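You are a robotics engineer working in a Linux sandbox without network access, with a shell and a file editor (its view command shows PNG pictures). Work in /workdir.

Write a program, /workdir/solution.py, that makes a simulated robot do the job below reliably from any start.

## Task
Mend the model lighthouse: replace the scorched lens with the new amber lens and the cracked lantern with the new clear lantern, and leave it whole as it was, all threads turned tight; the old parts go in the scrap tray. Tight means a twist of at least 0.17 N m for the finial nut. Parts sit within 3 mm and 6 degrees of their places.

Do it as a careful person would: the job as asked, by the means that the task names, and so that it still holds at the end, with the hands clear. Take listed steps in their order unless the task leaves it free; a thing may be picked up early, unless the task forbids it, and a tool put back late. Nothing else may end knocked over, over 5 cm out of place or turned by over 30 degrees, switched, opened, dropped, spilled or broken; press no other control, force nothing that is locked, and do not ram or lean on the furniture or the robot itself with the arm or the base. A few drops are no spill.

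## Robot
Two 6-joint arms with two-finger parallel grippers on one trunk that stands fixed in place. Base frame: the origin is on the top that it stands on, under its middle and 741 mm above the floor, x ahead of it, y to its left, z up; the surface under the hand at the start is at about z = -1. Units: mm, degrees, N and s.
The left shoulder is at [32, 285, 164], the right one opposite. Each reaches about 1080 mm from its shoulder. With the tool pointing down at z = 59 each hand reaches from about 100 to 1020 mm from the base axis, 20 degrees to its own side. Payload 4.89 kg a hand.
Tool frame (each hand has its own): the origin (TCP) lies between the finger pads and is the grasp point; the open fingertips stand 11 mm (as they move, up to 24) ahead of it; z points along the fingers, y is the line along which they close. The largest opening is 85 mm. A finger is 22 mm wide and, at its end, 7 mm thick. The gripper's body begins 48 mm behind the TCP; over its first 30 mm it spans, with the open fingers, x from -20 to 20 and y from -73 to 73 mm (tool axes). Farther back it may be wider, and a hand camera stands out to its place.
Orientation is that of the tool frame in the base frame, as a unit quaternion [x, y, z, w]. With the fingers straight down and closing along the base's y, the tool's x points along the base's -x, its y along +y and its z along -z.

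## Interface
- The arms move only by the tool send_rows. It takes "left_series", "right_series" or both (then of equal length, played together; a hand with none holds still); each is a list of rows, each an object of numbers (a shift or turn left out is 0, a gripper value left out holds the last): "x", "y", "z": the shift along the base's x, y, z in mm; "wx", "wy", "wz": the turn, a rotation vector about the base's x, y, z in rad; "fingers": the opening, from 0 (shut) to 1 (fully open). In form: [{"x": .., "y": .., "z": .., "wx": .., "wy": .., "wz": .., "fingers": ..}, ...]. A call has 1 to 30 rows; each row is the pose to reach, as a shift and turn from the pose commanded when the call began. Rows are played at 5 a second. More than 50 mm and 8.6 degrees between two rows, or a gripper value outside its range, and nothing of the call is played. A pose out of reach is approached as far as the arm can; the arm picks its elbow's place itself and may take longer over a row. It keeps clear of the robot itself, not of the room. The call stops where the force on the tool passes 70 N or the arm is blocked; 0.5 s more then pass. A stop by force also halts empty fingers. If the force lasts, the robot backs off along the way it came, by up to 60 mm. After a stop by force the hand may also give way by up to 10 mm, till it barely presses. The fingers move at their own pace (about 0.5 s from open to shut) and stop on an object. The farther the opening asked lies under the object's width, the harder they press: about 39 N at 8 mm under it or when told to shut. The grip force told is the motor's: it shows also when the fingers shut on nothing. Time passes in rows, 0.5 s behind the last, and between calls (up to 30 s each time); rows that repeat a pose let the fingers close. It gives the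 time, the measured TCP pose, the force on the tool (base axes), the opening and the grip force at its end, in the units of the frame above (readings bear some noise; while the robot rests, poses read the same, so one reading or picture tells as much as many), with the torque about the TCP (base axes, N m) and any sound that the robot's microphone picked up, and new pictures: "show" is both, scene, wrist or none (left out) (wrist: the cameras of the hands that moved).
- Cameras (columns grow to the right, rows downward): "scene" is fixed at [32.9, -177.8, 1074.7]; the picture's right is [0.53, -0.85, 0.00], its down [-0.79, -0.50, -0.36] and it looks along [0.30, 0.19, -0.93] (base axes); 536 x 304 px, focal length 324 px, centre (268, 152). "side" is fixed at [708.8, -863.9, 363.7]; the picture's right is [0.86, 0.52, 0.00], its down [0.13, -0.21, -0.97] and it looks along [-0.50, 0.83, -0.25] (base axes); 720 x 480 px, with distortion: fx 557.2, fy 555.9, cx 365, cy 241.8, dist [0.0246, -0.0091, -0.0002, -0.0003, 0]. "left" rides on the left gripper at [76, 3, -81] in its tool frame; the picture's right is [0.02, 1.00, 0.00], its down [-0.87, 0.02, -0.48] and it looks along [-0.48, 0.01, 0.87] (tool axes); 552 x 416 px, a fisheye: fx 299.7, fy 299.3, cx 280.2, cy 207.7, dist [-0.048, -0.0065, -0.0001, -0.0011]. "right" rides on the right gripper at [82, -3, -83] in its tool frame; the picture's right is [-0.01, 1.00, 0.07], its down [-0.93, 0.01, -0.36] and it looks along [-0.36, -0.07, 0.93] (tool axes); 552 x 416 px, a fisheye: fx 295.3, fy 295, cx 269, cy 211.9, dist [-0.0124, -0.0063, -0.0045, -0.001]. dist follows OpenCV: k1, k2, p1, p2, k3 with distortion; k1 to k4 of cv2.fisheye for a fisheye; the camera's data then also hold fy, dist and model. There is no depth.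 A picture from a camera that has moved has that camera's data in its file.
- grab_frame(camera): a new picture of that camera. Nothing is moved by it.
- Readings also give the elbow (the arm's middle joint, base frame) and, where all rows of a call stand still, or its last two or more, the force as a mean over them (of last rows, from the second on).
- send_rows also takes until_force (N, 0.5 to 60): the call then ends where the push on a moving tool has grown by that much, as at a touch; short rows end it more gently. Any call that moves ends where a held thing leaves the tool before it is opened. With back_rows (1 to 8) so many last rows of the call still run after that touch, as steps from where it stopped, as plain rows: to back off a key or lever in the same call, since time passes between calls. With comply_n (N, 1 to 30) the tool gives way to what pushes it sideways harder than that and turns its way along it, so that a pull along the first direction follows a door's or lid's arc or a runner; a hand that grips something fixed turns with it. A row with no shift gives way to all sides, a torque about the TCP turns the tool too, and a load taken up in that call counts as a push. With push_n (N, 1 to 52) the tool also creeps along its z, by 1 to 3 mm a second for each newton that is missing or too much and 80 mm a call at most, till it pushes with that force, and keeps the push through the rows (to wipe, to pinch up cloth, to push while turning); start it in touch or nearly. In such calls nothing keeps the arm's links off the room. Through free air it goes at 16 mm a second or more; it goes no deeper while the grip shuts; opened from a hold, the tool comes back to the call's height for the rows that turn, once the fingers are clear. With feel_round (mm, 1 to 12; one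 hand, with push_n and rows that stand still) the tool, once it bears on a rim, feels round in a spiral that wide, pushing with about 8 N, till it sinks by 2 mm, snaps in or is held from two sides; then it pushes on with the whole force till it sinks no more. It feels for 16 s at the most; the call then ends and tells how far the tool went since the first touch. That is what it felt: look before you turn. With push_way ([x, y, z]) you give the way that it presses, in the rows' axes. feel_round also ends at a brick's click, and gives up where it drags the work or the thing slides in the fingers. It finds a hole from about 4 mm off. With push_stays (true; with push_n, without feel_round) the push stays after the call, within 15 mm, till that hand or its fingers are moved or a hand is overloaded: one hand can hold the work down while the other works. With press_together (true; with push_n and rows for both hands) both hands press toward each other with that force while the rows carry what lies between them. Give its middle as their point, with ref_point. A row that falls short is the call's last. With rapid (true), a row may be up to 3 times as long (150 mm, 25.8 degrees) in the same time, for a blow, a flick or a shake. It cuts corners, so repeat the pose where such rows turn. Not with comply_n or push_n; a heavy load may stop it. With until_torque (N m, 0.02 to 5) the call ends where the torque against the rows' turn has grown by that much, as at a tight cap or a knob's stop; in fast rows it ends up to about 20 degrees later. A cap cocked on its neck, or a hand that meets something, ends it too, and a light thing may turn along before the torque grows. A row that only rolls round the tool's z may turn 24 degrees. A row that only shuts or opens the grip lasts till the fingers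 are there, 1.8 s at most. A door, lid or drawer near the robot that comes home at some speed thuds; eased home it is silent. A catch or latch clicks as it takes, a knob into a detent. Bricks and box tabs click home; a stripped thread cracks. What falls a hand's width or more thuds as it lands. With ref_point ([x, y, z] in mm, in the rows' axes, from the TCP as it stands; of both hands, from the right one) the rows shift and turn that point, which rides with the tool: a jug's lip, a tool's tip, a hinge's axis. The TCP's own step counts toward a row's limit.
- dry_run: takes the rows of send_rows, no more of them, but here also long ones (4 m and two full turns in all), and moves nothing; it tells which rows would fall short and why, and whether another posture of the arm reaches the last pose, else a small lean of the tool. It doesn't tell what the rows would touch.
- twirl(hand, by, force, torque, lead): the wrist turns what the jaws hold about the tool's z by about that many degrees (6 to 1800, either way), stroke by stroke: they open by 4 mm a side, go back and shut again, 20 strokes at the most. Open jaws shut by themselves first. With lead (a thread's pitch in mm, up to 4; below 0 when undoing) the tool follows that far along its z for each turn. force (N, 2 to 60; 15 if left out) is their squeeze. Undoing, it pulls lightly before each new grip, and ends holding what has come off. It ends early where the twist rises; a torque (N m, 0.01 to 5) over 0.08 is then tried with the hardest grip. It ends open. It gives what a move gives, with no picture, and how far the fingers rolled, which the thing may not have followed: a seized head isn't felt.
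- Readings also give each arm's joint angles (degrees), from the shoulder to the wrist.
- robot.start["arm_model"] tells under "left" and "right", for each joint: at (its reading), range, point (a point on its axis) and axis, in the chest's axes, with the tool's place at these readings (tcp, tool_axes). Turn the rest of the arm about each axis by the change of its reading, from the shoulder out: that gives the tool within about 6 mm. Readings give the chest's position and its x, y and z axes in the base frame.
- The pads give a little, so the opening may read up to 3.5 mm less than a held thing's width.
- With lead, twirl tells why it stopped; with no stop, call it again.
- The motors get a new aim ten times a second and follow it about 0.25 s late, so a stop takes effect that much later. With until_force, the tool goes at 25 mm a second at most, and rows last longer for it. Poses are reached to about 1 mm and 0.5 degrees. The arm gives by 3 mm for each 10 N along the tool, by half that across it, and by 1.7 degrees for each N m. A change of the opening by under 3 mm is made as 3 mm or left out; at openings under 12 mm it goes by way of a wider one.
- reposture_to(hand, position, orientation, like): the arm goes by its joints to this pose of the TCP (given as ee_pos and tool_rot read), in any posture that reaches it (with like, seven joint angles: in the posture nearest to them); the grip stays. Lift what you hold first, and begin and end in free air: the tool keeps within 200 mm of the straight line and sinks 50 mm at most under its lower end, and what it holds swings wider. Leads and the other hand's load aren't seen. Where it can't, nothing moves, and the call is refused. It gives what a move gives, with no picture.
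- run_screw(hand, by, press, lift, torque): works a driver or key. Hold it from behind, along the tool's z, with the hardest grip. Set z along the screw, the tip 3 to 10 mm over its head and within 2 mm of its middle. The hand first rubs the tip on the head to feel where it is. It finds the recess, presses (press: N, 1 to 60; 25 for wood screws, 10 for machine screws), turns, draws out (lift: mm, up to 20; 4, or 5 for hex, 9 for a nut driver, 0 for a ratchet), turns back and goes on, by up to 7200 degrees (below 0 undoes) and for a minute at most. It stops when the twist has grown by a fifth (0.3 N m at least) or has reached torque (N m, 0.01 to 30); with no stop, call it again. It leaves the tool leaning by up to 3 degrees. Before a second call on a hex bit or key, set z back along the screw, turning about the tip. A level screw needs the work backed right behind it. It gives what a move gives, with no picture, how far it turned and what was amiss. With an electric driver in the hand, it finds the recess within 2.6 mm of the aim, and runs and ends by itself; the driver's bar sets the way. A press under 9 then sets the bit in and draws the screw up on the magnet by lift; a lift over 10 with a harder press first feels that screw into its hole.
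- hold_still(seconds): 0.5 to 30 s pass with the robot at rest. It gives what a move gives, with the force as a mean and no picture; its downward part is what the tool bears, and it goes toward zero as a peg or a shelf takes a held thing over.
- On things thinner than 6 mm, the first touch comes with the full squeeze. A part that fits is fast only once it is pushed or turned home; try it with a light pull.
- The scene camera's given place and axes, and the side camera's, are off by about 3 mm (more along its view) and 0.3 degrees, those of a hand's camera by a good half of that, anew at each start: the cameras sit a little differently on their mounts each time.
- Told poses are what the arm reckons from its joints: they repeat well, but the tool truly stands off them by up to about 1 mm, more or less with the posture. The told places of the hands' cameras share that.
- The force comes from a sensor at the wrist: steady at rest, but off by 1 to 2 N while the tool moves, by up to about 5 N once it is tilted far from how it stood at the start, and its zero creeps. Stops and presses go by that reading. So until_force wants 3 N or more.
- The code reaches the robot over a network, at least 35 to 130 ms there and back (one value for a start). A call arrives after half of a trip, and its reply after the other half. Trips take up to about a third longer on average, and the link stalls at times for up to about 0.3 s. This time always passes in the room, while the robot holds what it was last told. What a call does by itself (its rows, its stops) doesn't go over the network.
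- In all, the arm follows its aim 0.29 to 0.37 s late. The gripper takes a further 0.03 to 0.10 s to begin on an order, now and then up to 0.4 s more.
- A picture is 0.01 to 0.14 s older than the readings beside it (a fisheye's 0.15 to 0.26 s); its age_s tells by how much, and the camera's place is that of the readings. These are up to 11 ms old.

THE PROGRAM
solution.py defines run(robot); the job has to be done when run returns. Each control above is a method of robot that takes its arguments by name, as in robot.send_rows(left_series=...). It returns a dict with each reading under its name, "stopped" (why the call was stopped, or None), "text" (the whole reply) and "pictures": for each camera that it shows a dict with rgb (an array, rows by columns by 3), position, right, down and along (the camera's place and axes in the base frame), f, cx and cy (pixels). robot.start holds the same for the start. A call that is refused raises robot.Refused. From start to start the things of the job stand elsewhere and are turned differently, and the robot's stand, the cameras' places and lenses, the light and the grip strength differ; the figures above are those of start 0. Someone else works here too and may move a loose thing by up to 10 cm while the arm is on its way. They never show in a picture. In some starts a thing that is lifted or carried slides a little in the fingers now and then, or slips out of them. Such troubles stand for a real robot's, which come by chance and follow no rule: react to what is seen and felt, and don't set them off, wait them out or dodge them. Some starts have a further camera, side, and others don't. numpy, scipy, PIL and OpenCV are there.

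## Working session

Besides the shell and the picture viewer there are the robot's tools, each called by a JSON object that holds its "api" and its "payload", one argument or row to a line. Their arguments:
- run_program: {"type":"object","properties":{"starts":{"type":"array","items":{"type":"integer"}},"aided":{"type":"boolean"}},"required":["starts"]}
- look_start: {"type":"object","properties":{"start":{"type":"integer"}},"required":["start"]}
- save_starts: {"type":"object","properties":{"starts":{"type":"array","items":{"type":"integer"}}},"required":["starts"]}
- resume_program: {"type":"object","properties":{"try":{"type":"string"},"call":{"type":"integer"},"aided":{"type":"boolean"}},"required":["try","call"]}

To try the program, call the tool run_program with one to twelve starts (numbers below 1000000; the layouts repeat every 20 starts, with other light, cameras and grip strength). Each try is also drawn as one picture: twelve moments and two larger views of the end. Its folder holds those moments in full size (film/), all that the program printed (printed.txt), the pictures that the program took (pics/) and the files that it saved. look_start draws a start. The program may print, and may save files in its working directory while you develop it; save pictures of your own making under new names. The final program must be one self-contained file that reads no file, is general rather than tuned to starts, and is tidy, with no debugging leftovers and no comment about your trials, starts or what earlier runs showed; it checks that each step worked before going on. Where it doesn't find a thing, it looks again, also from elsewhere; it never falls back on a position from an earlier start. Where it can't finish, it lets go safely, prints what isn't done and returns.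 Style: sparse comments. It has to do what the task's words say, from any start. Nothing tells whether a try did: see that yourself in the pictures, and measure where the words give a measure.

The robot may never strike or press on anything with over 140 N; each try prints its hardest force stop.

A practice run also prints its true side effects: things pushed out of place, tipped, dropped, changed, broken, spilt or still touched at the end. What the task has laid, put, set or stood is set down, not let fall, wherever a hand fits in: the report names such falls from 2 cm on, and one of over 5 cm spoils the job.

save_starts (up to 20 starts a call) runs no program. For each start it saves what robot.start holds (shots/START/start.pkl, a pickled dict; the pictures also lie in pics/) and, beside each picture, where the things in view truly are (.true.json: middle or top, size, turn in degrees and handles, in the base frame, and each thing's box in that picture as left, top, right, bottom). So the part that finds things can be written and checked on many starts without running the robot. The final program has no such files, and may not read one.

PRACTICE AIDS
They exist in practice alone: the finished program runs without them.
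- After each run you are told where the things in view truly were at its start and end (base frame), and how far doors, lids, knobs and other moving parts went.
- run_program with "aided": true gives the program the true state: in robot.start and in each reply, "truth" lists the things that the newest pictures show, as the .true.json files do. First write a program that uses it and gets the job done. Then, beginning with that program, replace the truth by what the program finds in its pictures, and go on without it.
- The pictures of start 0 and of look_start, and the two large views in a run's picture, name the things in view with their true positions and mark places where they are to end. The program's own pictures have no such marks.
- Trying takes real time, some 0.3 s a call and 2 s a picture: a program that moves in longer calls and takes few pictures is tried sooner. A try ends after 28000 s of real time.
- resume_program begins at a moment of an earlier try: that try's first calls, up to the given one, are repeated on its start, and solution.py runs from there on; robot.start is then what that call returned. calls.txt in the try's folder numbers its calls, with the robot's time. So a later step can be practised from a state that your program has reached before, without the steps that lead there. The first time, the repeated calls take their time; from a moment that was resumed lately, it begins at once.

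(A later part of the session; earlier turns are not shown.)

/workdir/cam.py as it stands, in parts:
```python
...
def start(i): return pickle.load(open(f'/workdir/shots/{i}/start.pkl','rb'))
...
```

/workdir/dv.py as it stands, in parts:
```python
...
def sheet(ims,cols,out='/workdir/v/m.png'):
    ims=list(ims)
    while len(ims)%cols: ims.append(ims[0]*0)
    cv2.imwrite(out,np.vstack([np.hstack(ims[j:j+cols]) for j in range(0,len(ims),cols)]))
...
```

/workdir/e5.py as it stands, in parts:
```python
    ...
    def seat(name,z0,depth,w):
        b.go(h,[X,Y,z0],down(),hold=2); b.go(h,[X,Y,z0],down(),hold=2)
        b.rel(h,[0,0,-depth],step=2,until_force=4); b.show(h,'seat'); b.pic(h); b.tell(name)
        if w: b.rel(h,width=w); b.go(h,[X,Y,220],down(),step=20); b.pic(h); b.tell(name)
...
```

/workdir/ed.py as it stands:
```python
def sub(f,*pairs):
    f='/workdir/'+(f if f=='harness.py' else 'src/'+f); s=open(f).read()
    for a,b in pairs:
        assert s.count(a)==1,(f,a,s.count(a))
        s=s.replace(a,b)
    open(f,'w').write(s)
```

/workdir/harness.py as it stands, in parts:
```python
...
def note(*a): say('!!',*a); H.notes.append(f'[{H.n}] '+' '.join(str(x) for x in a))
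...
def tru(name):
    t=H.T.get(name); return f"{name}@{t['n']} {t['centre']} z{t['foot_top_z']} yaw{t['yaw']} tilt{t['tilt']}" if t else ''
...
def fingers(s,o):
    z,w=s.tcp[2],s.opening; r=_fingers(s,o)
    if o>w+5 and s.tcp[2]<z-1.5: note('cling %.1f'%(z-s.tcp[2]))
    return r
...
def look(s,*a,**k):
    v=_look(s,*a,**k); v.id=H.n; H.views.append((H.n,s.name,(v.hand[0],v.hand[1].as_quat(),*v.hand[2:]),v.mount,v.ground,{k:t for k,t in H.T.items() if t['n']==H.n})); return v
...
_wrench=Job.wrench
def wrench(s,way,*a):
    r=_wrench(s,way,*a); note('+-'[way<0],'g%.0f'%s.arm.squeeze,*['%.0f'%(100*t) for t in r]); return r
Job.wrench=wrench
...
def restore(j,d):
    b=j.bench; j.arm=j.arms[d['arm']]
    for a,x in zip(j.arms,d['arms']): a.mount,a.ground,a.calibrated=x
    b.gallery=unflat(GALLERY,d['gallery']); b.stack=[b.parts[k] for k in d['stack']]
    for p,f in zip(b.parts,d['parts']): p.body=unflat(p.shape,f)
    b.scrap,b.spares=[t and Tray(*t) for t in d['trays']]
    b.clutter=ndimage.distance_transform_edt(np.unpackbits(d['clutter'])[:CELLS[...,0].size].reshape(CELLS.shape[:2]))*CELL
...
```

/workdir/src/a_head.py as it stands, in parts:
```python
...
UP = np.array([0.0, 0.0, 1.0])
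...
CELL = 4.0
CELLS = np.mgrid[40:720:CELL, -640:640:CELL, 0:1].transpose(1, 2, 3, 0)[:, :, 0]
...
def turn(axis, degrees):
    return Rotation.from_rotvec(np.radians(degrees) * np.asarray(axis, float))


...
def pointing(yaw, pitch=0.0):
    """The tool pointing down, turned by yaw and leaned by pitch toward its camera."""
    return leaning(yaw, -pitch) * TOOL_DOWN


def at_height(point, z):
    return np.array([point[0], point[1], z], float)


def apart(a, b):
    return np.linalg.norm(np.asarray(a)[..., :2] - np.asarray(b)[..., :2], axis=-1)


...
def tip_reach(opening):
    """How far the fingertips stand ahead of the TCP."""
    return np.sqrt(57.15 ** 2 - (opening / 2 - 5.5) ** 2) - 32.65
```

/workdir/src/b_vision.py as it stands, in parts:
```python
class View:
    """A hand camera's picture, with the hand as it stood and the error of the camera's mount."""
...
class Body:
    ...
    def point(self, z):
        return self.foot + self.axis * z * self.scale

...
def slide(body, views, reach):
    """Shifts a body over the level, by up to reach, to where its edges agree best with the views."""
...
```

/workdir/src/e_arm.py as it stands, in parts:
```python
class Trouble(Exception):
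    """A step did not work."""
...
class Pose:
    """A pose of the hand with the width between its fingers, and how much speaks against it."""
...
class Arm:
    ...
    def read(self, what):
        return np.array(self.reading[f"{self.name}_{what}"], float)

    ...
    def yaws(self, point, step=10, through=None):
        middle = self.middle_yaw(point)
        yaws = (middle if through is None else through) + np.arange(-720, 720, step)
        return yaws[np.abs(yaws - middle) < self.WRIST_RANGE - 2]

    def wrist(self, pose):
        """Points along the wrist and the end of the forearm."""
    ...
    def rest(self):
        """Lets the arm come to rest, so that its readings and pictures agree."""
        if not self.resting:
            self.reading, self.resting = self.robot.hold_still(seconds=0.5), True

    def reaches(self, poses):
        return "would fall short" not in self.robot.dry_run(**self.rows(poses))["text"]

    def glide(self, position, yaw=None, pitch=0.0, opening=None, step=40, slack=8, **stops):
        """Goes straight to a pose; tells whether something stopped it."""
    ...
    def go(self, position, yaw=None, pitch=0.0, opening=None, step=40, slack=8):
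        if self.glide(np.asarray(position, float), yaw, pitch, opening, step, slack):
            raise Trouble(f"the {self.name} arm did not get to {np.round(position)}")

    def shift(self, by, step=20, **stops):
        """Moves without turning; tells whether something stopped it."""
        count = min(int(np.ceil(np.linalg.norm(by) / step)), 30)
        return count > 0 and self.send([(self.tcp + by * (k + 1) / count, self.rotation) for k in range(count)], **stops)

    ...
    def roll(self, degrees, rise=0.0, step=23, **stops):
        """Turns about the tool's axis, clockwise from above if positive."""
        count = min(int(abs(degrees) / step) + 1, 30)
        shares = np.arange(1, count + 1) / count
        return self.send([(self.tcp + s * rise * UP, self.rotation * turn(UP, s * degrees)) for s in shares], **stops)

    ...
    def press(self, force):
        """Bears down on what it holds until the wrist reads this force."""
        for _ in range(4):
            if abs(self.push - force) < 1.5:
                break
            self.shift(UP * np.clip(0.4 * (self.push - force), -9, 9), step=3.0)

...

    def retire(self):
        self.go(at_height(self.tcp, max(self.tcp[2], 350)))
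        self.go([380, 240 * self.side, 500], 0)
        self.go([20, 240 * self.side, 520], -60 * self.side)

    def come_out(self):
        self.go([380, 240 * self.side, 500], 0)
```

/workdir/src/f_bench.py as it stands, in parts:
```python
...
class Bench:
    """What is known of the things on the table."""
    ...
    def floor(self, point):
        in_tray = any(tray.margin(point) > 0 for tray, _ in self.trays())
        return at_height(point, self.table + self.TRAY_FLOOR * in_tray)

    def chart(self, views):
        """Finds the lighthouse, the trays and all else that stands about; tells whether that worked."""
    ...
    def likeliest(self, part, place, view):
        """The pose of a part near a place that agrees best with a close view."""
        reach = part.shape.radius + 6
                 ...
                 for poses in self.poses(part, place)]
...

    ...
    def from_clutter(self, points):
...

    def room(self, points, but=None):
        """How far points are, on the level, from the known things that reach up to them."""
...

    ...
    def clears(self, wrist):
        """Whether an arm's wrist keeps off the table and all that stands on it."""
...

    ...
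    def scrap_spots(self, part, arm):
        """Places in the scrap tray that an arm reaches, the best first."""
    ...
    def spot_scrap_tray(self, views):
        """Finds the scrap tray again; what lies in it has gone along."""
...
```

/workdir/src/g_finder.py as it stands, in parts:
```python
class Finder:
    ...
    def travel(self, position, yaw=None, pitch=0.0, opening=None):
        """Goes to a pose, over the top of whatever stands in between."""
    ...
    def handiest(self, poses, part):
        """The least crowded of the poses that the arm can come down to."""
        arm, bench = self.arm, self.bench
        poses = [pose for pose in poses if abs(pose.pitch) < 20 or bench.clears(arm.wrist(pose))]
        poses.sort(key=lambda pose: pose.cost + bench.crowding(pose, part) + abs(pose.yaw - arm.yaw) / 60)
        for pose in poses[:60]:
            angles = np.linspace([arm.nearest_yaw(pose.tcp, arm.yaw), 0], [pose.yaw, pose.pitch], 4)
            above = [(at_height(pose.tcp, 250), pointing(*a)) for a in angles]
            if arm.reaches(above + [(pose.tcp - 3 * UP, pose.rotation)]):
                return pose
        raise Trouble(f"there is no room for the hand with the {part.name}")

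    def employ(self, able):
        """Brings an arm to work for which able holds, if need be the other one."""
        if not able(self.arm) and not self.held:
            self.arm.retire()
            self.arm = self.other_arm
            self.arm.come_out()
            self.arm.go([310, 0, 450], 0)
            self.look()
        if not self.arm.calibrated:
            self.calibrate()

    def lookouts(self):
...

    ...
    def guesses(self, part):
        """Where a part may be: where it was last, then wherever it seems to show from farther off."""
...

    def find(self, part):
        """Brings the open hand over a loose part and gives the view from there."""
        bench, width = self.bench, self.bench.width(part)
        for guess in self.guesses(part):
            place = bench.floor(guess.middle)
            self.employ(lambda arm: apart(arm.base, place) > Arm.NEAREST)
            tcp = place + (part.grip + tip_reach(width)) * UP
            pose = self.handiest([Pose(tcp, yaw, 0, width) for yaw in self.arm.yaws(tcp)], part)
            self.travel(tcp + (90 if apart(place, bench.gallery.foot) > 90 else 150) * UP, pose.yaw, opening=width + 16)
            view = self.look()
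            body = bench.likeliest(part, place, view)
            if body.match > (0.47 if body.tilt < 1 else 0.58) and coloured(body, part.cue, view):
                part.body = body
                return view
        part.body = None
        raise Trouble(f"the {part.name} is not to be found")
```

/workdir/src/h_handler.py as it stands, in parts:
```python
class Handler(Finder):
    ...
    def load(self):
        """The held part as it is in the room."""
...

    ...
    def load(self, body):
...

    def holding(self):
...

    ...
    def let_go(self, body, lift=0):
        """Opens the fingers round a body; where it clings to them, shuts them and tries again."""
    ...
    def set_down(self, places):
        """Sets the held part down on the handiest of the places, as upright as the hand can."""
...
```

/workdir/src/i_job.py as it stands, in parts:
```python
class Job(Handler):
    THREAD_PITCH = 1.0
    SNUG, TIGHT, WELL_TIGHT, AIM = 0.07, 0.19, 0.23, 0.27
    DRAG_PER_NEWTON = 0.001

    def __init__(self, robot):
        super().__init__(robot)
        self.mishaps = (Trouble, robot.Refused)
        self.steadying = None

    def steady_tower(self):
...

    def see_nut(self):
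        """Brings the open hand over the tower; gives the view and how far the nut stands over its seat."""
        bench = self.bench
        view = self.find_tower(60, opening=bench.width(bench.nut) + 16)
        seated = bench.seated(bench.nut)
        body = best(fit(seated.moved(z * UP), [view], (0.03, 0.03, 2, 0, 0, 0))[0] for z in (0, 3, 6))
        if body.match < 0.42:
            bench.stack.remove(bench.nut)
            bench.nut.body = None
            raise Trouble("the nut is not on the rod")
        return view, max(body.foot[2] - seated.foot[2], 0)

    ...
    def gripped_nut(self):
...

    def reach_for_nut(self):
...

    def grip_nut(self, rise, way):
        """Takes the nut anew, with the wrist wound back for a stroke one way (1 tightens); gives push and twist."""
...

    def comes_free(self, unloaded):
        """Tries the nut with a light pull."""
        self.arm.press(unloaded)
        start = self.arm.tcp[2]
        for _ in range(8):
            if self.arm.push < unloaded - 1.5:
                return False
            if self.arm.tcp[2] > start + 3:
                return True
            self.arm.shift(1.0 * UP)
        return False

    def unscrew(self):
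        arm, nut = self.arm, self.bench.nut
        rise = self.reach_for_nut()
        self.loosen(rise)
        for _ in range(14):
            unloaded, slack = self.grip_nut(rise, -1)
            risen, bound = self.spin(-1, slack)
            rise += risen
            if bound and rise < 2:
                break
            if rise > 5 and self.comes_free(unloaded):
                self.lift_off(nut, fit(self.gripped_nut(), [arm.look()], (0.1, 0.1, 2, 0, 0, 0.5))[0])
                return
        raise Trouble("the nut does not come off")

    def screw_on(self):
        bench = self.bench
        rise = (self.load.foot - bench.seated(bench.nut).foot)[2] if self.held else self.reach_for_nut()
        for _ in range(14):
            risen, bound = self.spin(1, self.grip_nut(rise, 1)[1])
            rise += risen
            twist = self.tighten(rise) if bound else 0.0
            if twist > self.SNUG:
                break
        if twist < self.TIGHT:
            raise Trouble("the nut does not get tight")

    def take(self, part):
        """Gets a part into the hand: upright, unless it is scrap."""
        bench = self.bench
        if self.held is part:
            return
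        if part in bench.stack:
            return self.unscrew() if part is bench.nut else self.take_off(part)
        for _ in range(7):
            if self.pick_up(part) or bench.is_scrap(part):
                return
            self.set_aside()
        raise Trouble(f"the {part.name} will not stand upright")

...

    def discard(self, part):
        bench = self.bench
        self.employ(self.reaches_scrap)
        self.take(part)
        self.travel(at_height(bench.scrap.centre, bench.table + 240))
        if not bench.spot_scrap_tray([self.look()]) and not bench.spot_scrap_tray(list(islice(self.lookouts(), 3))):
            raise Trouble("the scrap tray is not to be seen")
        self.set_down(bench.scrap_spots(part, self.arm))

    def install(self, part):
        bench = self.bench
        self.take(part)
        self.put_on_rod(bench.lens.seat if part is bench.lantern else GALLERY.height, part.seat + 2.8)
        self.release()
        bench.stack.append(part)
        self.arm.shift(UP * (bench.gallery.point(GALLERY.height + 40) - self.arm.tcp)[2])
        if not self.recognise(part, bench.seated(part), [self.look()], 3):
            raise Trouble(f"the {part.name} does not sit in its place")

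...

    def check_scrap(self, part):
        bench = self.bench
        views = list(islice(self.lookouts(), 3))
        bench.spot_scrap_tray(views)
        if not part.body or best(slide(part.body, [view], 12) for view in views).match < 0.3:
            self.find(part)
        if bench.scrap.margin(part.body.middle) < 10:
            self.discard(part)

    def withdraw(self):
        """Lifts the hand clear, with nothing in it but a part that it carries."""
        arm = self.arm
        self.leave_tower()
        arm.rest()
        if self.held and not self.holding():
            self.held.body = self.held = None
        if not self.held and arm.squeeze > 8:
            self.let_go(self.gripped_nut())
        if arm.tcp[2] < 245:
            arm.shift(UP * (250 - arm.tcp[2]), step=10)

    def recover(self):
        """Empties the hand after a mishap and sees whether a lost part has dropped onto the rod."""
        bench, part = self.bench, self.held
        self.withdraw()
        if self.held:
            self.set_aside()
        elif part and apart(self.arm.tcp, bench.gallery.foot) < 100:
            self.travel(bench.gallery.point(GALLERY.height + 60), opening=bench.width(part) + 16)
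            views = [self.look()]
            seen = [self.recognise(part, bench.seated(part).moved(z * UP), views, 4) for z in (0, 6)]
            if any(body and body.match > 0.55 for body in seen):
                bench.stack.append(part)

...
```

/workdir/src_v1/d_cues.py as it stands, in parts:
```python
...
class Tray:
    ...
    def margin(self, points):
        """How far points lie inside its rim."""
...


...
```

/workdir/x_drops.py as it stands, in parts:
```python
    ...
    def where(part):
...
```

```bash
cd /workdir && cat > lg.sh <<'E'
#!/bin/bash
# lg.sh RUN from to [width]
awk -v a=$2 -v b=$3 '$1>=a && $1<=b' runs/$1*/log.txt | sed 's/  */ /g' | cut -c1-${4:-170}
E
chmod +x lg.sh; ./lg.sh 039_start37 63 81; echo; ./lg.sh 039_start37 303 312; echo; ./lg.sh 039_start37 426 431
```

```text
 63 63.5 > r 1 [363.5, -19.3, 177.5] j7 137.3 F [-1.1, -0.7, 2.6] Tz 0.02 w 25.0 g 91.8 
 63 63.5 <- wrench [0.23,0.23,0.20,0.14,0.09,0.03,0.01]
 63 63.5 !! - g92 23 23 20 14 9 3 1
 63 63.5 leave_tower 
 63 63.5 grip_nut 0.18 -1 
 63 63.5 let_go B([363.5 -19.3 148.93] s0.993 t0.0 m0.00) 
 64 64.5 > r 1 [363.5, -19.3, 176.5] j7 137.2 F [0.1, 0.6, -0.2] Tz 0.0 w 36.8 g 0.0 
 64 64.5 clings B([363.5 -19.3 148.93] s0.993 t0.0 m0.00) 0 
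 66 65.6 fit [V66] -> [B([363.62 -19.34 149.23] s0.993 t0.0 m0.81),[0. 0. 0. 0. 0. 0.]]
 66 65.6 fit [V66] -> [B([363.62 -19.34 149.23] s0.993 t0.0 m0.81),[0. 0. 0. 0. 0. 0.]]
 66 65.6 fit [V66] -> [B([369.41 -20.32 149.27] s0.993 t0.0 m0.20),[0. 0. 0. 0. 0. 0.]]
 66 65.6 fit [V66] -> [B([357.59 -18.28 149.86] s0.993 t0.0 m0.21),[0. 0. 0. 0. 0. 0.]]
 66 65.6 <- clings 0
 67 66.8 > r 2 [363.6, -19.7, 177.5] j7 167.9 F [0.3, 0.1, -0.3] Tz -0.01 w 36.8 g 0.1 
 68 67.8 shut_on finial nut 24.92 
 69 69.1 > r 1 [363.5, -19.8, 177.6] j7 167.9 F [0.4, -0.8, 0.5] Tz 0.0 w 25.6 g 91.9 
 69 69.1 <- grip_nut [0.00,0.00]
 69 69.1 spin -1 0.00 
 70 75.9 > r 19 {'push_n': 10, 'until_torque': 0.07} [363.7, -19.5, 178.7] j7 -167.6 F [-2.1, -0.9, 10.0] Tz -0.03 w 25.6 g 91.6 
 70 75.9 <- spin [0.93,False]
 70 75.9 grip_nut 1.11 -1 
 70 75.9 let_go B([363.7 -19.5 150.13] s0.993 t0.0 m0.00) 
 71 77.4 > r 1 [363.7, -19.6, 178.7] j7 -167.6 F [0.1, 0.8, 0.4] Tz -0.01 w 38.1 g 0.0 
 71 77.4 clings B([363.7 -19.5 150.13] s0.993 t0.0 m0.00) 0 
 73 78.4 fit [V73] -> [B([363.68 -19.52 150.19] s0.993 t0.0 m0.81),[0. 0. 0. 0. 0. 0.]]
 73 78.4 fit [V73] -> [B([363.68 -19.52 150.19] s0.993 t0.0 m0.81),[0. 0. 0. 0. 0. 0.]]
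 73 78.4 fit [V73] -> [B([366.23 -24.94 150.07] s0.993 t0.0 m0.16),[0. 0. 0. 0. 0. 0.]]
 73 78.4 fit [V73] -> [B([361.16 -14.06 149.95] s0.993 t0.0 m0.14),[0. 0. 0. 0. 0. 0.]]
 73 78.4 <- clings 0
 74 82.3 > r 15 [363.3, -19.7, 174.4] j7 168.1 F [0.4, 0.9, 0.3] Tz 0.01 w 38.1 g 0.2 
 76 84.2 > r 1 [364.3, -19.4, 174.1] j7 167.7 F [0.7, -0.2, -0.4] Tz 0.01 w 38.1 g 0.0 
 77 85.0 > r 1 [363.2, -19.8, 174.4] j7 167.8 F [0.0, 0.3, -0.7] Tz 0.01 w 38.1 g 0.0 
 78 85.9 > r 1 [364.0, -18.4, 174.3] j7 167.8 F [0.9, 1.0, -0.2] Tz 0.01 w 38.1 g 0.0 
 79 86.8 > r 1 [363.1, -19.7, 174.4] j7 167.7 F [0.9, 0.2, -0.1] Tz 0.01 w 38.1 g 0.0 
 79 86.8 shut_on finial nut 24.92 
 80 87.9 > r 1 [363.1, -19.8, 174.5] j7 167.7 F [1.2, -0.3, 0.6] Tz 0.04 w 25.3 g 91.9 
 80 87.9 <- grip_nut [-0.10,0.01]
 80 87.9 spin -1 0.01 
 81 89.0 > r 19 {'push_n': 10, 'until_torque': 0.07} [363.2, -19.8, 174.6] j7 144.9 F [0.2, 0.5, -0.1] Tz 0.02 w 25.3 g 92.1 stopped in row 3 (right hand): the torque gre
 81 89.0 <- spin [0.06,True]
 81 89.0 !! TROUBLE in unscrew : the nut does not come off
 81 89.0 recover 
 81 89.0 withdraw 
 81 89.0 leave_tower 

 303 355.1 > r 1 [363.6, -19.5, 236.1] j7 -93.1 F [0.7, 0.3, -0.5] Tz 0.0 w 35.8 g 0.0 
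 304 356.9 > r 5 [288.5, 149.1, 235.8] j7 -69.9 F [1.4, -0.7, 0.7] Tz 0.0 w 63.4 g 0.0 
 305 358.2 > r 3 [289.2, 148.3, 129.4] j7 -69.9 F [1.3, 0.5, 0.0] Tz 0.01 w 63.4 g 0.0 
 307 359.2 likeliest [clear lantern,[288.71 148.9 0.11],V307] -> B([291.16 150.31 -0.32] s0.992 t0.0 m0.79) clear lantern@307 [291.0, 150.0, 16.0] z[-3.0, 35.0] yaw7.0 ti
 307 359.2 coloured . -> True
 307 359.2 <- find V307
 307 359.2 handiest . clear lantern 
 308 359.2 <- handiest P([291.16 150.31 38.17] y125 p0 w47 c0)
 309 361.2 > r 2 [291.4, 150.7, 64.9] j7 -69.9 F [-0.2, 0.8, 0.8] Tz -0.01 w 60.2 g 0.0 
 311 362.2 recognise clear lantern B([291.16 150.31 -0.32] s0.992 t0.0 m0.79) [V307,V311] 5 
 311 362.2 slide [V311] -> B([292.04 154.12 -0.32] s0.992 t0.0 m0.02)
 311 362.2 !! TROUBLE in pick_up : the clear lantern has moved
 311 362.2 recover 
 311 362.2 withdraw 
 311 362.2 leave_tower 
 312 366.8 > r 19 [291.2, 150.5, 250.6] j7 -69.8 F [0.9, 0.3, -0.8] Tz -0.01 w 60.2 g 0.1 
 312 366.8 install clear lantern 
 312 366.8 take clear lantern 
 312 366.8 pick_up clear lantern 
 312 366.8 find clear lantern 

 426 479.6 recognise finial nut B([239.48 31.31 -4.67] s0.992 t0.0 m0.89) [V419,V423,V426] 5 
 426 479.6 slide [V426] -> B([239.35 31.18 -4.67] s0.992 t0.0 m0.55)
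 426 479.6 fit [V419,V423,V426] -> [B([239.67 31.2 -5.25] s0.992 t0.0 m0.89),[0. 0. 0. 0. 0. 0.]]
 426 479.6 coloured . -> True
 426 479.6 <- recognise B([239.67 31.2 -5.25] s0.992 t0.0 m0.89)
 426 479.6 shut_on finial nut 24.92 
 427 480.9 > r 1 [239.7, 31.6, 24.1] j7 79.8 F [0.5, -0.7, 0.3] Tz 0.01 w 25.3 g 92.0 
 427 480.9 note_load finial nut B([239.67 31.2 -5.25] s0.992 t0.0 m0.89) 
 429 482.0 fit [V429] -> [B([239.83 31.82 -5.22] s0.989 t0.0 m0.87),[0. 0. 0. 0. 0. 0.]]
 429 482.0 load B([239.83 31.82 -5.22] s0.989 t0.0 m0.87) mid [239.83 31.82 6.9 ] in hand [-0. 0.07 29.33] finial nut@429 [240.0, 31.0, 6.0] z[-7.0, 18.0] yaw161.0 tilt0
 430 483.3 > r 3 [239.4, 31.6, 63.9] j7 79.8 F [0.7, -0.5, -0.8] Tz 0.0 w 25.3 g 91.1 
 430 483.3 <- pick_up True
 430 483.3 put_on_rod 73.30 70.30 
 430 483.3 find_tower 54.33 {'back': 45}
 430 483.3 travel [403.54 -40.17 215.41] -27.54 {'opening': None}
 431 484.8 > r 5 [239.8, 31.2, 190.3] j7 79.8 F [1.0, 0.9, -0.6] Tz 0.01 w 0.0 g 73.4 stopped in row 4 (right hand): the held thing left the tool; the comma 
 431 484.8 !! TROUBLE in travel : the right arm did not get to [239. 32. 236.]
 431 484.8 recover 
 431 484.8 withdraw 
 431 484.8 leave_tower 
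```

```bash
cd /workdir && ./lg.sh 039_start37 312 345 200 | grep -E "likeliest|sightings|<- find"; echo; ./lg.sh 039_start37 431 530 210 | grep -E "likeliest|sightings|<- find|pick_up|set_down|<- handiest|load B"; echo;  grep -E '^ *[0-9]+ +[0-9.]+ +>' runs/039_start41/log.txt | awk '$1>=68 && $1<=100' | sed 's/  */ /g' | cut -c1-130
```

```text
 316 372.9 sightings [clear lantern,V316] -> [B([269.56 208.71 23.49] s0.993 t90.0 m0.44),B([ 245.73 -211.56 19.49] s0.993 t90.0 m0.39),B([ 267.16 -364.92 23.49] s0.993 t90.0 m0.27),B([232.88 286.44 0
 319 376.5 sightings [clear lantern,V319] -> [B([272.76 234.72 0.11] s0.993 t0.0 m0.52),B([ 237.67 -334.26 23.49] s0.993 t90.0 m0.21),B([ 199.15 -230.48 19.49] s0.993 t90.0 m0.36)] clear lantern@319 [
 322 380.0 sightings [clear lantern,V322] -> [B([ 267.93 -170.53 23.49] s0.993 t90.0 m0.22),B([ 195.95 -243.92 19.49] s0.993 t90.0 m0.38),B([ 247.08 -188.46 19.49] s0.993 t90.0 m0.29),B([271.8 84.23 1
 327 384.9 likeliest [clear lantern,[272.76 234.72 0.11],V327] -> B([274. 235.39 -0.1 ] s0.993 t0.0 m0.78) clear lantern@327 [274.0, 235.0, 16.0] z[-3.0, 35.0] yaw2.0 tilt0
 327 384.9 <- find V327
 343 401.4 <- find_tower V343

 436 490.0 pick_up finial nut 
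 440 494.5 sightings [finial nut,V440] -> [B([256.41 82.25 0.46] s0.993 t44.0 m0.55)] finial nut@440 [256.0, 73.0, 4.0] z[-15.0, 23.0] yaw151.0 tilt141
 443 497.8 sightings [finial nut,V443] -> [B([253.15 71.78 -4.05] s0.993 t0.0 m0.52),B([ 327.37 -240.06 20.07] s0.993 t141.0 m0.23)] finial nut@443 [256.0, 73.0, 4.0] z[-15.0, 23.0] yaw151.0 tilt141
 446 501.1 sightings [finial nut,V446] -> [B([253.49 74.89 -4.05] s0.993 t0.0 m0.59),B([ 328.15 -240.39 20.07] s0.993 t141.0 m0.39)] finial nut@446 [256.0, 73.0, 4.0] z[-15.0, 23.0] yaw151.0 tilt141
 447 501.1 <- handiest P([253.49 74.89 24.52] y64 p0 w25 c0)
 451 506.1 likeliest [finial nut,[253.49 74.89 -4.05],V451] -> B([253.52 65.71 15.87] s0.993 t141.0 m0.89) finial nut@451 [256.0, 73.0, 4.0] z[-15.0, 23.0] yaw151.0 tilt141
 451 506.1 <- find V451
 452 506.1 <- handiest P([255.69 74.57 26.75] y-104 p0 w25 c22)
 464 522.0 load B([253.95 65.98 14.31] s0.996 t140.4 m0.50) mid [255.78 73.55 4.91] in hand [-8.47 -0.06 11.19] finial nut@464 [256.0, 73.0, 4.0] z[-16.0, 23.0] yaw151.0 tilt140
 465 523.3 <- pick_up False
 465 523.3 set_down . 
 466 523.3 <- handiest P([442.37 84.59 22.11] y-48 p-50 w25 c0)
 471 530.5 load B([440.66 86.99 58.56] s0.996 t90.1 m0.62) mid [432.5 96.07 58.53] in hand [-8.26 0.24 11.41] finial nut@471 [432.0, 96.0, 58.0] z[41.0, 74.0] yaw-139.0 tilt92
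 478 539.3 pick_up finial nut 
 479 539.3 <- handiest P([432.21 96.4 24.52] y-48 p0 w25 c0)
 482 542.5 likeliest [finial nut,[432.21 96.4 -4.05],V482] -> B([442.01 89.39 8.44] s0.993 t90.6 m0.83) finial nut@482 [434.0, 98.0, 6.0] z[-12.0, 24.0] yaw-139.0 tilt90
 482 542.5 <- find V482
 483 542.5 <- handiest P([433.69 99.4 27.38] y-50 p0 w25 c11)
 493 552.3 load B([442.18 89.05 7.99] s0.991 t91.2 m0.74) mid [434.39 98.35 7.74] in hand [-13.27 0.45 19.3 ] finial nut@493 [434.0, 98.0, 6.0] z[-12.0, 24.0] yaw-138.0 tilt89
 494 553.6 <- pick_up False
 494 553.6 set_down . 
 495 553.6 <- handiest P([440.76 85.61 23.3 ] y-48 p-47 w25 c0)
 498 556.6 load B([437.7 89.94 50.12] s0.991 t44.2 m0.70) mid [432.02 96.21 58.82] in hand [-13.32 0.19 19.26] finial nut@498 [431.0, 97.0, 57.0] z[37.0, 78.0] yaw-112.0 tilt43
 505 565.6 pick_up finial nut 
 506 565.6 <- handiest P([432.7 95.63 24.52] y-48 p0 w25 c0)
 509 568.5 likeliest [finial nut,[432.7 95.63 -4.05],V509] -> B([436.79 91.71 0.3 ] s0.993 t44.5 m0.97) finial nut@509 [431.0, 97.0, 7.0] z[-15.0, 28.0] yaw-114.0 tilt46
 509 568.5 <- find V509
 510 568.5 <- handiest P([430.11 98.98 26.86] y-47 p0 w25 c0)
 519 577.9 load B([437.05 91.33 -0.89] s0.988 t44.2 m0.87) mid [431.28 97.5 7.79] in hand [-10.01 0.13 26.98] finial nut@519 [431.0, 97.0, 7.0] z[-15.0, 28.0] yaw-113.0 tilt46
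 520 579.2 <- pick_up False
 520 579.2 set_down . 
 521 579.2 <- handiest P([439.71 87.23 22.25] y-48 p-44 w25 c0)
 524 582.2 load B([432.42 96.63 46.37] s0.988 t0.2 m0.89) mid [432.43 96.67 58.48] in hand [-9.89 0.47 27.1 ] finial nut@524 [432.0, 97.0, 58.0] z[45.0, 70.0] yaw-105.0 tilt2

 68 71.1 > r 2 [368.2, 7.2, 178.2] j7 168.1 F [0.3, 0.0, -0.7] Tz 0.0 w 36.7 g 0.0 
 70 73.1 > r 1 [366.7, 7.0, 177.8] j7 168.1 F [-0.1, -0.3, -1.1] Tz 0.01 w 36.7 g 0.1 
 71 74.2 > r 1 [366.8, 6.9, 177.9] j7 168.1 F [0.7, -0.3, -0.5] Tz -0.01 w 25.2 g 67.9 
 72 80.0 > r 19 {'push_n': 10, 'until_torque': 0.07} [366.9, 7.7, 178.9] j7 -167.8 F [1.7, -1.1, 9.3] Tz -0.03 w 25.2 g 67.6 
 73 81.6 > r 1 [366.8, 7.8, 178.9] j7 -167.9 F [0.1, 0.3, -0.1] Tz 0.0 w 37.7 g 0.0 
 76 86.7 > r 15 [366.3, 6.9, 175.6] j7 167.9 F [-0.2, 0.2, -1.1] Tz -0.01 w 37.7 g 0.1 
 78 88.8 > r 1 [367.4, 7.6, 175.6] j7 167.8 F [-0.3, 0.1, -0.9] Tz 0.01 w 38.1 g 0.1 
 79 89.9 > r 1 [367.4, 7.5, 176.0] j7 167.8 F [0.4, -0.6, 0.6] Tz 0.04 w 25.2 g 68.1 
 80 96.9 > r 19 {'push_n': 10, 'until_torque': 0.07} [367.7, 7.7, 176.9] j7 -168.0 F [1.2, -1.7, 11.6] Tz -0.02 w 25.2 g 67.5 
 81 98.4 > r 1 [367.5, 7.7, 176.9] j7 -168.1 F [-0.4, -0.3, -0.6] Tz 0.0 w 37.1 g 0.0 
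 84 103.5 > r 15 [367.1, 7.4, 176.3] j7 168.1 F [0.3, 0.4, -0.1] Tz 0.0 w 37.1 g 0.1 
 86 105.5 > r 1 [367.0, 7.5, 176.1] j7 168.2 F [0.2, -0.1, -0.8] Tz 0.0 w 37.1 g 0.1 
 87 106.7 > r 1 [366.9, 7.4, 176.4] j7 168.2 F [-0.3, 0.3, -0.1] Tz 0.01 w 25.2 g 68.0 
 88 113.7 > r 19 {'push_n': 10, 'until_torque': 0.07} [367.7, 7.4, 177.4] j7 -168.1 F [1.9, -0.7, 8.8] Tz -0.02 w 25.2 g 67.5 
 89 115.3 > r 1 [367.6, 7.4, 177.4] j7 -168.1 F [0.6, 0.8, -0.9] Tz 0.0 w 36.7 g 0.0 
 92 120.3 > r 15 [366.5, 7.4, 178.0] j7 168.5 F [0.5, -0.6, -1.5] Tz -0.01 w 36.7 g 0.1 
 94 122.6 > r 1 [366.4, 7.6, 178.2] j7 168.4 F [-0.3, 0.6, 0.3] Tz 0.0 w 25.2 g 67.7 
 95 129.1 > r 19 {'push_n': 10, 'until_torque': 0.07} [367.7, 7.3, 179.4] j7 -168.2 F [1.1, -1.8, 12.3] Tz -0.02 w 25.2 g 67.7 
 96 130.7 > r 1 [367.7, 7.3, 179.3] j7 -168.3 F [0.3, -0.3, 0.1] Tz 0.01 w 37.1 g 0.0 
 99 135.6 > r 15 [366.8, 7.0, 178.4] j7 167.9 F [0.4, -0.3, -1.0] Tz -0.01 w 37.1 g 0.0 
```

```bash
cd /workdir; ./lg.sh 039_start44 495 536 250 | grep -vE '^ ?[0-9]+ [0-9.]+ (>|dry)' | head -40; ./lg.sh 039_start44 505 508 250 | grep dry; grep -n "employ\|calibrate" runs/039_start44/log.txt | sed 's/  */ /g' | cut -c1-60 | grep calib
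```

```text
 503 628.6 find_tray . -> Tray([ 168. -384.],102)
 503 628.6 slide [V497] -> B([ 160.62 -418.12 2.12] s0.999 t0.1 m0.00)
 503 628.6 slide [V500] -> B([ 158.51 -426.82 2.12] s0.999 t0.1 m0.07)
 503 628.6 slide [V503] -> B([ 154.11 -408.13 2.12] s0.999 t0.1 m0.07)
 503 628.6 find cracked lantern 
 503 628.6 employ . 
 503 628.6 handiest . cracked lantern 
 536 628.6 !! TROUBLE in handiest : there is no room for the hand with the cracked lantern
 536 628.6 recover 
 536 628.6 withdraw 
 536 628.6 leave_tower 
 536 628.6 check_scrap cracked lantern 
 505 628.6 dry left hand would fall short: row 1, 2, 3, 4, 5 (row 1: the arm would meet the robot's body; short by 7.0 mm and 0.0 degrees; no cle
 506 628.6 dry left hand would fall short: row 1, 2, 3, 4, 5 (row 1: the arm would meet the robot's body; short by 7.0 mm and 0.0 degrees; no cle
 507 628.6 dry left hand would fall short: row 1, 2, 3, 4, 5 (row 1: the arm would meet the robot's body; short by 7.0 mm and 0.0 degrees; no cle
 508 628.6 dry left hand would fall short: row 1, 2, 3, 4, 5 (row 1: the arm would meet the robot's body; short by 7.0 mm and 0.0 degrees; no cle
23: 19 29.9 calibrate 
```

```bash
cd /workdir && python3 - <<'E'
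from ed import sub
s=open('src/i_job.py').read()
def cut(s,a,b,new):
    i=s.index(a); j=s.index(b,i); return s[:i]+new+s[j:]
s=cut(s,'    SNUG, TIGHT','    def see_nut','''    SNUG, TIGHT, WELL_TIGHT = 0.07, 0.19, 0.27
    DRAG_PER_NEWTON = 0.001
    SHAFT_GRIP, SHAFT_WIDTH = -38, 58

    def __init__(self, robot):
        super().__init__(robot)
        self.mishaps = (Trouble, robot.Refused)
        self.steadying = False

    def steady_tower(self):
        """Takes the tower by its shaft with the other hand, from the side."""
        bench, helper = self.bench, self.other_arm
        self.withdraw()
        self.arm.stand_by()
        self.steadying = True
        helper.stand_by()
        shaft, pitch = bench.gallery.point(self.SHAFT_GRIP), -75
        for yaw in helper.side * np.array([90, 70, 110, 50, 130, 30, 150]):
            rotation = pointing(yaw, pitch)
            grip, short = (Pose(shaft - rotation.apply(UP) * back, yaw, pitch, 85) for back in (8, 45))
            above = at_height(short.tcp, 330)
            way = [(above, pointing(k * yaw, k * pitch)) for k in (0.3, 0.6, 1)]
            way += [(short.tcp, rotation), (grip.tcp, rotation)]
            if all(bench.clears(helper.wrist(pose)) for pose in (grip, short)) and helper.reaches(way):
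                helper.go(above, yaw, pitch, 85)
                helper.go(short.tcp + 50 * UP, yaw, pitch)
                if any(helper.glide(pose.tcp, yaw, pitch, step=5, until_force=6) for pose in (short, grip)):
                    raise Trouble("the other hand met something beside the tower")
                helper.fingers(self.SHAFT_WIDTH * bench.gallery.scale - 9)
                return
        raise Trouble("the other hand has no room to hold the tower")

    def leave_tower(self):
        helper = self.other_arm
        self.arm.stand_by()
        helper.fingers(85)
        helper.shift(helper.rotation.apply([0, 0, -37]), step=10)
        helper.retire()
        self.steadying = False

''')
s=cut(s,'    def wrench','    def comes_free','''    def wrench(self, rise, way, enough):
        """Turns the nut in small steps, bearing down unless the tower is held; gives the twists felt."""
        arm, twists = self.arm, []
        unloaded, slack = self.grip_nut(rise, way)
        push = 2 if self.steadying else np.clip(0.45 * arm.squeeze, 15, 30)
        arm.press(unloaded + push)
        for _ in range(20 if self.steadying else 10):
            arm.roll(way * (3 if way > 0 and twists and twists[-1] > 0.2 else 5))
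            twists.append(way * (arm.twist - slack) - self.DRAG_PER_NEWTON * push)
            slipping = len(twists) > 4 and way * (twists[-1] - max(twists[:-3])) < 0.02
            if enough(twists) or slipping and not self.steadying:
                break
        arm.press(unloaded + 2)
        return twists

    def wrench_steadied(self, way, enough):
        self.steady_tower()
        twists = self.wrench(self.reach_for_nut(), way, enough)
        self.withdraw()
        return twists

    def loosen(self, rise):
        def loose(twists):
            return len(twists) > 2 and max(twists[-2:]) < 0.05

        if self.wrench(rise, -1, loose)[-1] > self.SNUG:
            if self.wrench_steadied(-1, loose)[-1] > self.SNUG:
                raise Trouble("the nut does not come loose")
            self.reach_for_nut()

    def tighten(self, rise):
        """Tells whether the nut has come to its seat."""
        def tight(twists):
            return twists[-1] > self.WELL_TIGHT

        twists = self.wrench(rise, 1, tight)
        if np.mean(twists[-2:]) < self.SNUG:
            return False
        if not tight(twists) and max(twists + self.wrench_steadied(1, tight)) < self.TIGHT:
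            raise Trouble("the nut does not get tight")
        return True

''')
s=cut(s,'''            if bound and rise < 2:''','''            if rise > 5''','''            if bound and rise < 2:
                self.loosen(rise)
''')
s=cut(s,'''            twist = self.tighten(rise) if bound''','''    def take(self''','''            if bound and self.tighten(rise):
                return
        raise Trouble("the nut does not come to its seat")

''')
s=cut(s,'    def discard','    def install','''    def see_scrap_tray(self):
        bench = self.bench
        self.travel(at_height(bench.scrap.centre, bench.table + 240))
        if not bench.spot_scrap_tray([self.look()]) and not bench.spot_scrap_tray(list(islice(self.lookouts(), 3))):
            raise Trouble("the scrap tray is not to be seen")

    def discard(self, part):
        self.employ(self.reaches_scrap)
        self.take(part)
        self.see_scrap_tray()
        self.set_down(self.bench.scrap_spots(part, self.arm))

''')
s=cut(s,'    def check_scrap','    def recover','''    def check_scrap(self, part):
        views = islice(self.lookouts(), 3)
        if not part.body or all(slide(part.body, [view], 8).match < 0.3 for view in views):
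            self.employ(self.reaches_scrap)
            self.see_scrap_tray()
            self.find(part)
        if self.bench.scrap.margin(part.body.middle) < 10:
            self.discard(part)

    def withdraw(self):
        """Takes the hands clear, with nothing in them but a part that is being carried."""
        arm = self.arm
        arm.rest()
        if self.held and not self.holding():
            self.held.body = self.held = None
        if not self.held and arm.squeeze > 8:
            self.let_go(self.gripped_nut())
        arm.shift(UP * max(250 - arm.tcp[2], 0), step=10)
        if self.steadying:
            self.leave_tower()

''')
s=s.replace("for _ in range(14):","for _ in range(18):")
open('src/i_job.py','w').write(s)
sub('e_arm.py',('''    def retire(self):
        self.go(at_height(self.tcp, max(self.tcp[2], 350)))
        self.go([380, 240 * self.side, 500], 0)
        self.go([20, 240 * self.side, 520], -60 * self.side)

    def come_out(self):
        self.go([380, 240 * self.side, 500], 0)
''','''    def stand_by(self):
        self.shift(UP * max(330 - self.tcp[2], 0), step=30)
        self.go([380, 240 * self.side, 500], 0)

    def retire(self):
        self.stand_by()
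        self.go([20, 240 * self.side, 520], -60 * self.side)
'''))
sub('g_finder.py',('self.arm.come_out()','self.arm.stand_by()'),
('''        raise Trouble(f"there is no room for the hand with the {part.name}")
''','''        raise Trouble(f"there is no room for the hand with the {part.name}")
'''),
('''    def find(self, part):
        """Brings the open hand over a loose part and gives the view from there."""
        bench, width = self.bench, self.bench.width(part)
        for guess in self.guesses(part):
            place = bench.floor(guess.middle)
            self.employ(lambda arm: apart(arm.base, place) > Arm.NEAREST)
            tcp = place + (part.grip + tip_reach(width)) * UP
            pose = self.handiest([Pose(tcp, yaw, 0, width) for yaw in self.arm.yaws(tcp)], part)
            self.travel(tcp + (90 if apart(place, bench.gallery.foot) > 90 else 150) * UP, pose.yaw, opening=width + 16)
            view = self.look()
            body = bench.likeliest(part, place, view)
''','''    def hover(self, part, place):
        """Brings the open hand over a place where a part may lie."""
        bench, width = self.bench, self.bench.width(part)
        self.employ(lambda arm: apart(arm.base, place) > Arm.NEAREST)
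        tcp = place + (part.grip + tip_reach(width)) * UP
        pose = self.handiest([Pose(tcp, yaw, 0, width) for yaw in self.arm.yaws(tcp)], part)
        self.travel(tcp + (90 if apart(place, bench.gallery.foot) > 90 else 150) * UP, pose.yaw, opening=width + 16)

    def find(self, part):
        """Brings the open hand over a loose part and gives the view from there."""
        for guess in self.guesses(part):
            place = self.bench.floor(guess.middle)
            try:
                self.hover(part, place)
            except Trouble:
                continue
            view = self.look()
            body = self.bench.likeliest(part, place, view)
'''))
sub('harness.py',('''def wrench(s,way,*a):
    r=_wrench(s,way,*a); note('+-'[way<0],''','''def wrench(s,rise,way,*a):
    r=_wrench(s,rise,way,*a); note('+-'[way<0]+'H'*s.steadying,'''))
E
cat > x_help.py <<'E'

def _run(robot):
    job=Job(robot); restore(job,pickle.load(open('/workdir/runs/039_start41/states.pkl','rb'))[-1][3])
    job.steady_tower(); h=job.other_arm
    note('helper',h.tcp,h.angles,h.opening,h.squeeze,h.read('ft_force'),tru('lighthouse tower'))
    rise=job.reach_for_nut(); note(tru('lighthouse tower'))
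    robot.grab_frame(camera='scene'); robot.grab_frame(camera='left')
    if 'side' in robot.start['pictures'] or 1:
        try: robot.grab_frame(camera='side')
        except Exception as e: note('no side')
    job.wrench(rise,1,lambda t:t[-1]>0.3); job.withdraw(); job.see_nut(); note(tru('lighthouse tower'))
E
./mk.sh dev x_help.py
```

```text
(no output)
```

{"api": "resume_program", "payload": {
  "try": "039_start41",
  "call": 504,
  "aided": true
}}

```text
start 41: the program ran to its end; ended at 653 s after 3 calls; force stops 0; side effects: none; picture: runs/040_start41/film.png
truly, at the start (base frame, mm): lighthouse tower middle [367.0, 8.0, 79.0], turned -49.0 degrees; amber lens middle [346.0, 240.0, 13.0], turned 144.0 degrees; clear lantern middle [335.0, 171.0, 19.0], turned 170.0 degrees; lantern roof middle [367.0, 7.0, 140.0], turned -49.0 degrees; finial nut middle [367.0, 7.0, 163.0], turned -49.0 degrees; cracked lantern middle [367.0, 7.0, 111.0], turned -49.0 degrees; scrap tray top [328.0, -255.0, 0.0], turned -103.0 degrees; book middle [605.0, 92.0, 96.0], turned -167.0 degrees; red t-shirt middle [496.0, 451.0, 37.0], its own corners (two of the hem, then the upper outer ends) [[505.0, 524.0, 2.0], [511.0, 437.0, 2.0], [391.0, 446.0, 1.0], [583.0, 496.0, 1.0]], the middle of its top edge [417.0, 386.0, 5.0], 16% lying open; spares tray middle [331.0, 214.0, 1.0], turned -99.0 degrees; shirt basket middle [488.0, 455.0, 26.0], turned 174.0 degrees; pen pot middle [589.0, -92.0, 45.0], turned 100.0 degrees
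truly, at the end (base frame, mm): lighthouse tower middle [370.0, 11.0, 79.0], turned -34.0 degrees; amber lens middle [370.0, 10.0, 112.0], turned 125.0 degrees; clear lantern middle [370.0, 11.0, 111.0], turned 150.0 degrees; lantern roof middle [370.0, 10.0, 140.0], turned -6.0 degrees; finial nut middle [370.0, 10.0, 163.0], turned 119.0 degrees; scorched lens middle [345.0, -300.0, 13.0], turned -12.0 degrees; cracked lantern middle [352.0, -228.0, 19.0], turned -75.0 degrees; scrap tray top [328.0, -255.0, 0.0], turned -103.0 degrees
[3] TROUBLE in steady_tower : the other hand has no room to hold the tower
[3] Traceback (most recent call last):
  File "solution.py", line 1641, in run
    try: _run(Spy(robot))
         ~~~~^^^^^^^^^^^^
  File "solution.py", line 1649, in _run
    job.steady_tower(); h=job.other_arm
    ~~~~~~~~~~~~~~~~^^
  File "solution.py", line 1563, in g
    try: r=f(*a,**k)
           ~^^^^^^^^
  File "solution.py", line 1255, in steady_tower
    raise Trouble("the other hand has no room to hold the tower")
<run_path>.Trouble: the other hand has no room to hold the tower

cpu 0
```

```bash
cd /workdir && cat yaws.py | head -30; ls runs/019_start20 runs/019_start20/pics | head -30; python3 - <<'E'
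import pickle
d=pickle.load(open('runs/019_start20/look.pkl','rb'))
print({k:type(v) for k,v in d.items()}); print(type(d['look'][0]), d['look'][0].keys() if isinstance(d['look'][0],dict) else len(d['look'][0]))
E
```

```text
import sys; from dv import *
for r in sys.argv[1:]:
    R=Run(r); last=None; out=[]
    for m in R.meta:
        t=m[5].get('lighthouse tower')
        if t and (last is None or abs(t['yaw']-last)>1): out.append(f"{m[0]}:{t['yaw']:.0f}"); last=t['yaw']
    print(r,' '.join(out))
runs/019_start20:
calls.txt
film
film.png
look.pkl
pics
printed.txt
solution.py

runs/019_start20/pics:
000_left.json
000_left.png
000_right.json
000_right.png
000_scene.json
000_scene.png
000_side.json
000_side.png
006_right.json
006_right.png
008_right.json
008_right.png
011_right.json
011_right.png
012_scene.json
012_scene.png
014_right.json
014_right.png
{'look': <class 'list'>, 'scene': <class 'list'>, 'tower': <class 'list'>, 'truth': <class 'dict'>}
<class 'tuple'> 4
```

```bash
cd /workdir && grep -l look.pkl *.py; python3 - <<'E'
import pickle
d=pickle.load(open('runs/019_start20/look.pkl','rb'))
for x in d['look'][0]: print(type(x), x.keys() if isinstance(x,dict) else x)
print(list(d['truth'].items())[:2])
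E
grep -h -B1 -A4 look.pkl $(grep -l look.pkl *.py | tail -1)
```

```text
c1.py
t4.py
<class 'dict'> dict_keys(['position', 'right', 'down', 'along', 'f', 'cx', 'cy', 'fy', 'dist', 'model', 'age_s', 'rgb'])
<class 'numpy.ndarray'> [ 309.4 -220.6  449.8]
<class 'numpy.ndarray'> [ 0.     1.    -0.001  0.002]
<class 'float'> 85.2
[('lighthouse tower', {'name': 'lighthouse tower', 'centre': [178.0, -48.0, 77.0], 'size': [117.0, 98.0, 157.0], 'yaw': -122.0, 'tilt': 0, 'foot_top_z': [-1.0, 156.0]}), ('amber lens', {'name': 'amber lens', 'centre': [208.0, 191.0, 15.0], 'size': [24.0, 23.0, 24.0], 'yaw': 10.0, 'tilt': 0, 'foot_top_z': [3.0, 27.0]})]
def looks(i):
    D=pickle.load(open(glob.glob(f'/workdir/runs/0[12][09]_start{i}/look.pkl')[0],'rb'))
    del D['scene']; p,e,q,w=D['look'][0]; g=View(p,(np.array(e),Rotation.from_quat(q),w,0),np.zeros(6)).ground
    return {k:(v if k=='truth' else [View(p,(np.array(e),Rotation.from_quat(q),w,0),np.zeros(6),g) for p,e,q,w in v]) for k,v in D.items()}
if __name__=='__main__':
    ims=[]
```

```bash
cd /workdir && cat > t9.py <<'E'
from dv import *
import types
def looks(i):
    D=pickle.load(open(glob.glob(f'/workdir/runs/0[12][09]_start{i}/look.pkl')[0],'rb'))
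    p,e,q,w=D['look'][0]; g=View(p,(np.array(e),Rotation.from_quat(q),w,0),np.zeros(6)).ground
    return [View(p,(np.array(e),Rotation.from_quat(q),w,0),np.zeros(6),g) for p,e,q,w in D['look']],D['truth']
if __name__=='__main__':
  ims=[]
  for i in range(20,40):
    vs,T=looks(i); b=Bench(); b.chart(vs)
    rob=types.SimpleNamespace(start=pickle.load(open(f'shots/{i}/start.pkl','rb')))
    im=cv2.cvtColor(np.where(b.clutter>0,np.where(b.clutter>60,255,200),60).astype(np.uint8),cv2.COLOR_GRAY2BGR)
    px=lambda p:tuple(int(v) for v in ((np.asarray(p)[:2]-CELLS[0,0,:2])/CELL)[::-1])
    for t in T.values():
        if 'size' in t:
            c=[px(np.array(t['centre'])+turn(UP,t['yaw']).apply([a*t['size'][0]/2,bb*t['size'][1]/2,0])) for a,bb in((1,1),(1,-1),(-1,-1),(-1,1))]
            cv2.polylines(im,[np.array(c)],True,(255,120,0),1)
    for name in('left','right'):
        h=Arm(rob,name); shaft=b.gallery.point(-38)
        for yaw in h.side*np.array([90,70,110,50,130,30,150]):
            w=h.wrist(Pose(shaft-pointing(yaw,-75).apply(UP)*45,yaw,-75,85))
            cv2.polylines(im,[np.array([px(p) for p in w])],False,(0,160,0) if b.clears(w) else (0,0,255),1)
            if i==21 and yaw in(90,-90,50): print(name,yaw,(w[:,2]-b.table).round(),b.room(w-50*UP).round(),b.from_clutter(w).round())
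    ims.append(im[::-1,::-1])
  sheet(ims,4)
E
python3 t9.py
```

```text
left 90 [ 98. 113. 129. 127. 126. 126. 126. 186.] [ 97. 155. 204. 199. 195. 195. 195. 375.] [161. 103.  45.  66. 104.  82.  71.  17.]
left 50 [ 98. 113. 129. 174. 218. 218. 218. 278.] [ 97. 155. 204. 228. 218. 277. 338. 324.] [100.  67.  66.  82. 100.  66.   4.   1.]
right -90 [ 98. 113. 129. 120. 111. 111. 111. 171.] [ 69. 115. 162. 135. 108. 108. 108. 288.] [183. 169. 113. 100. 100.  42.   3.  31.]
```

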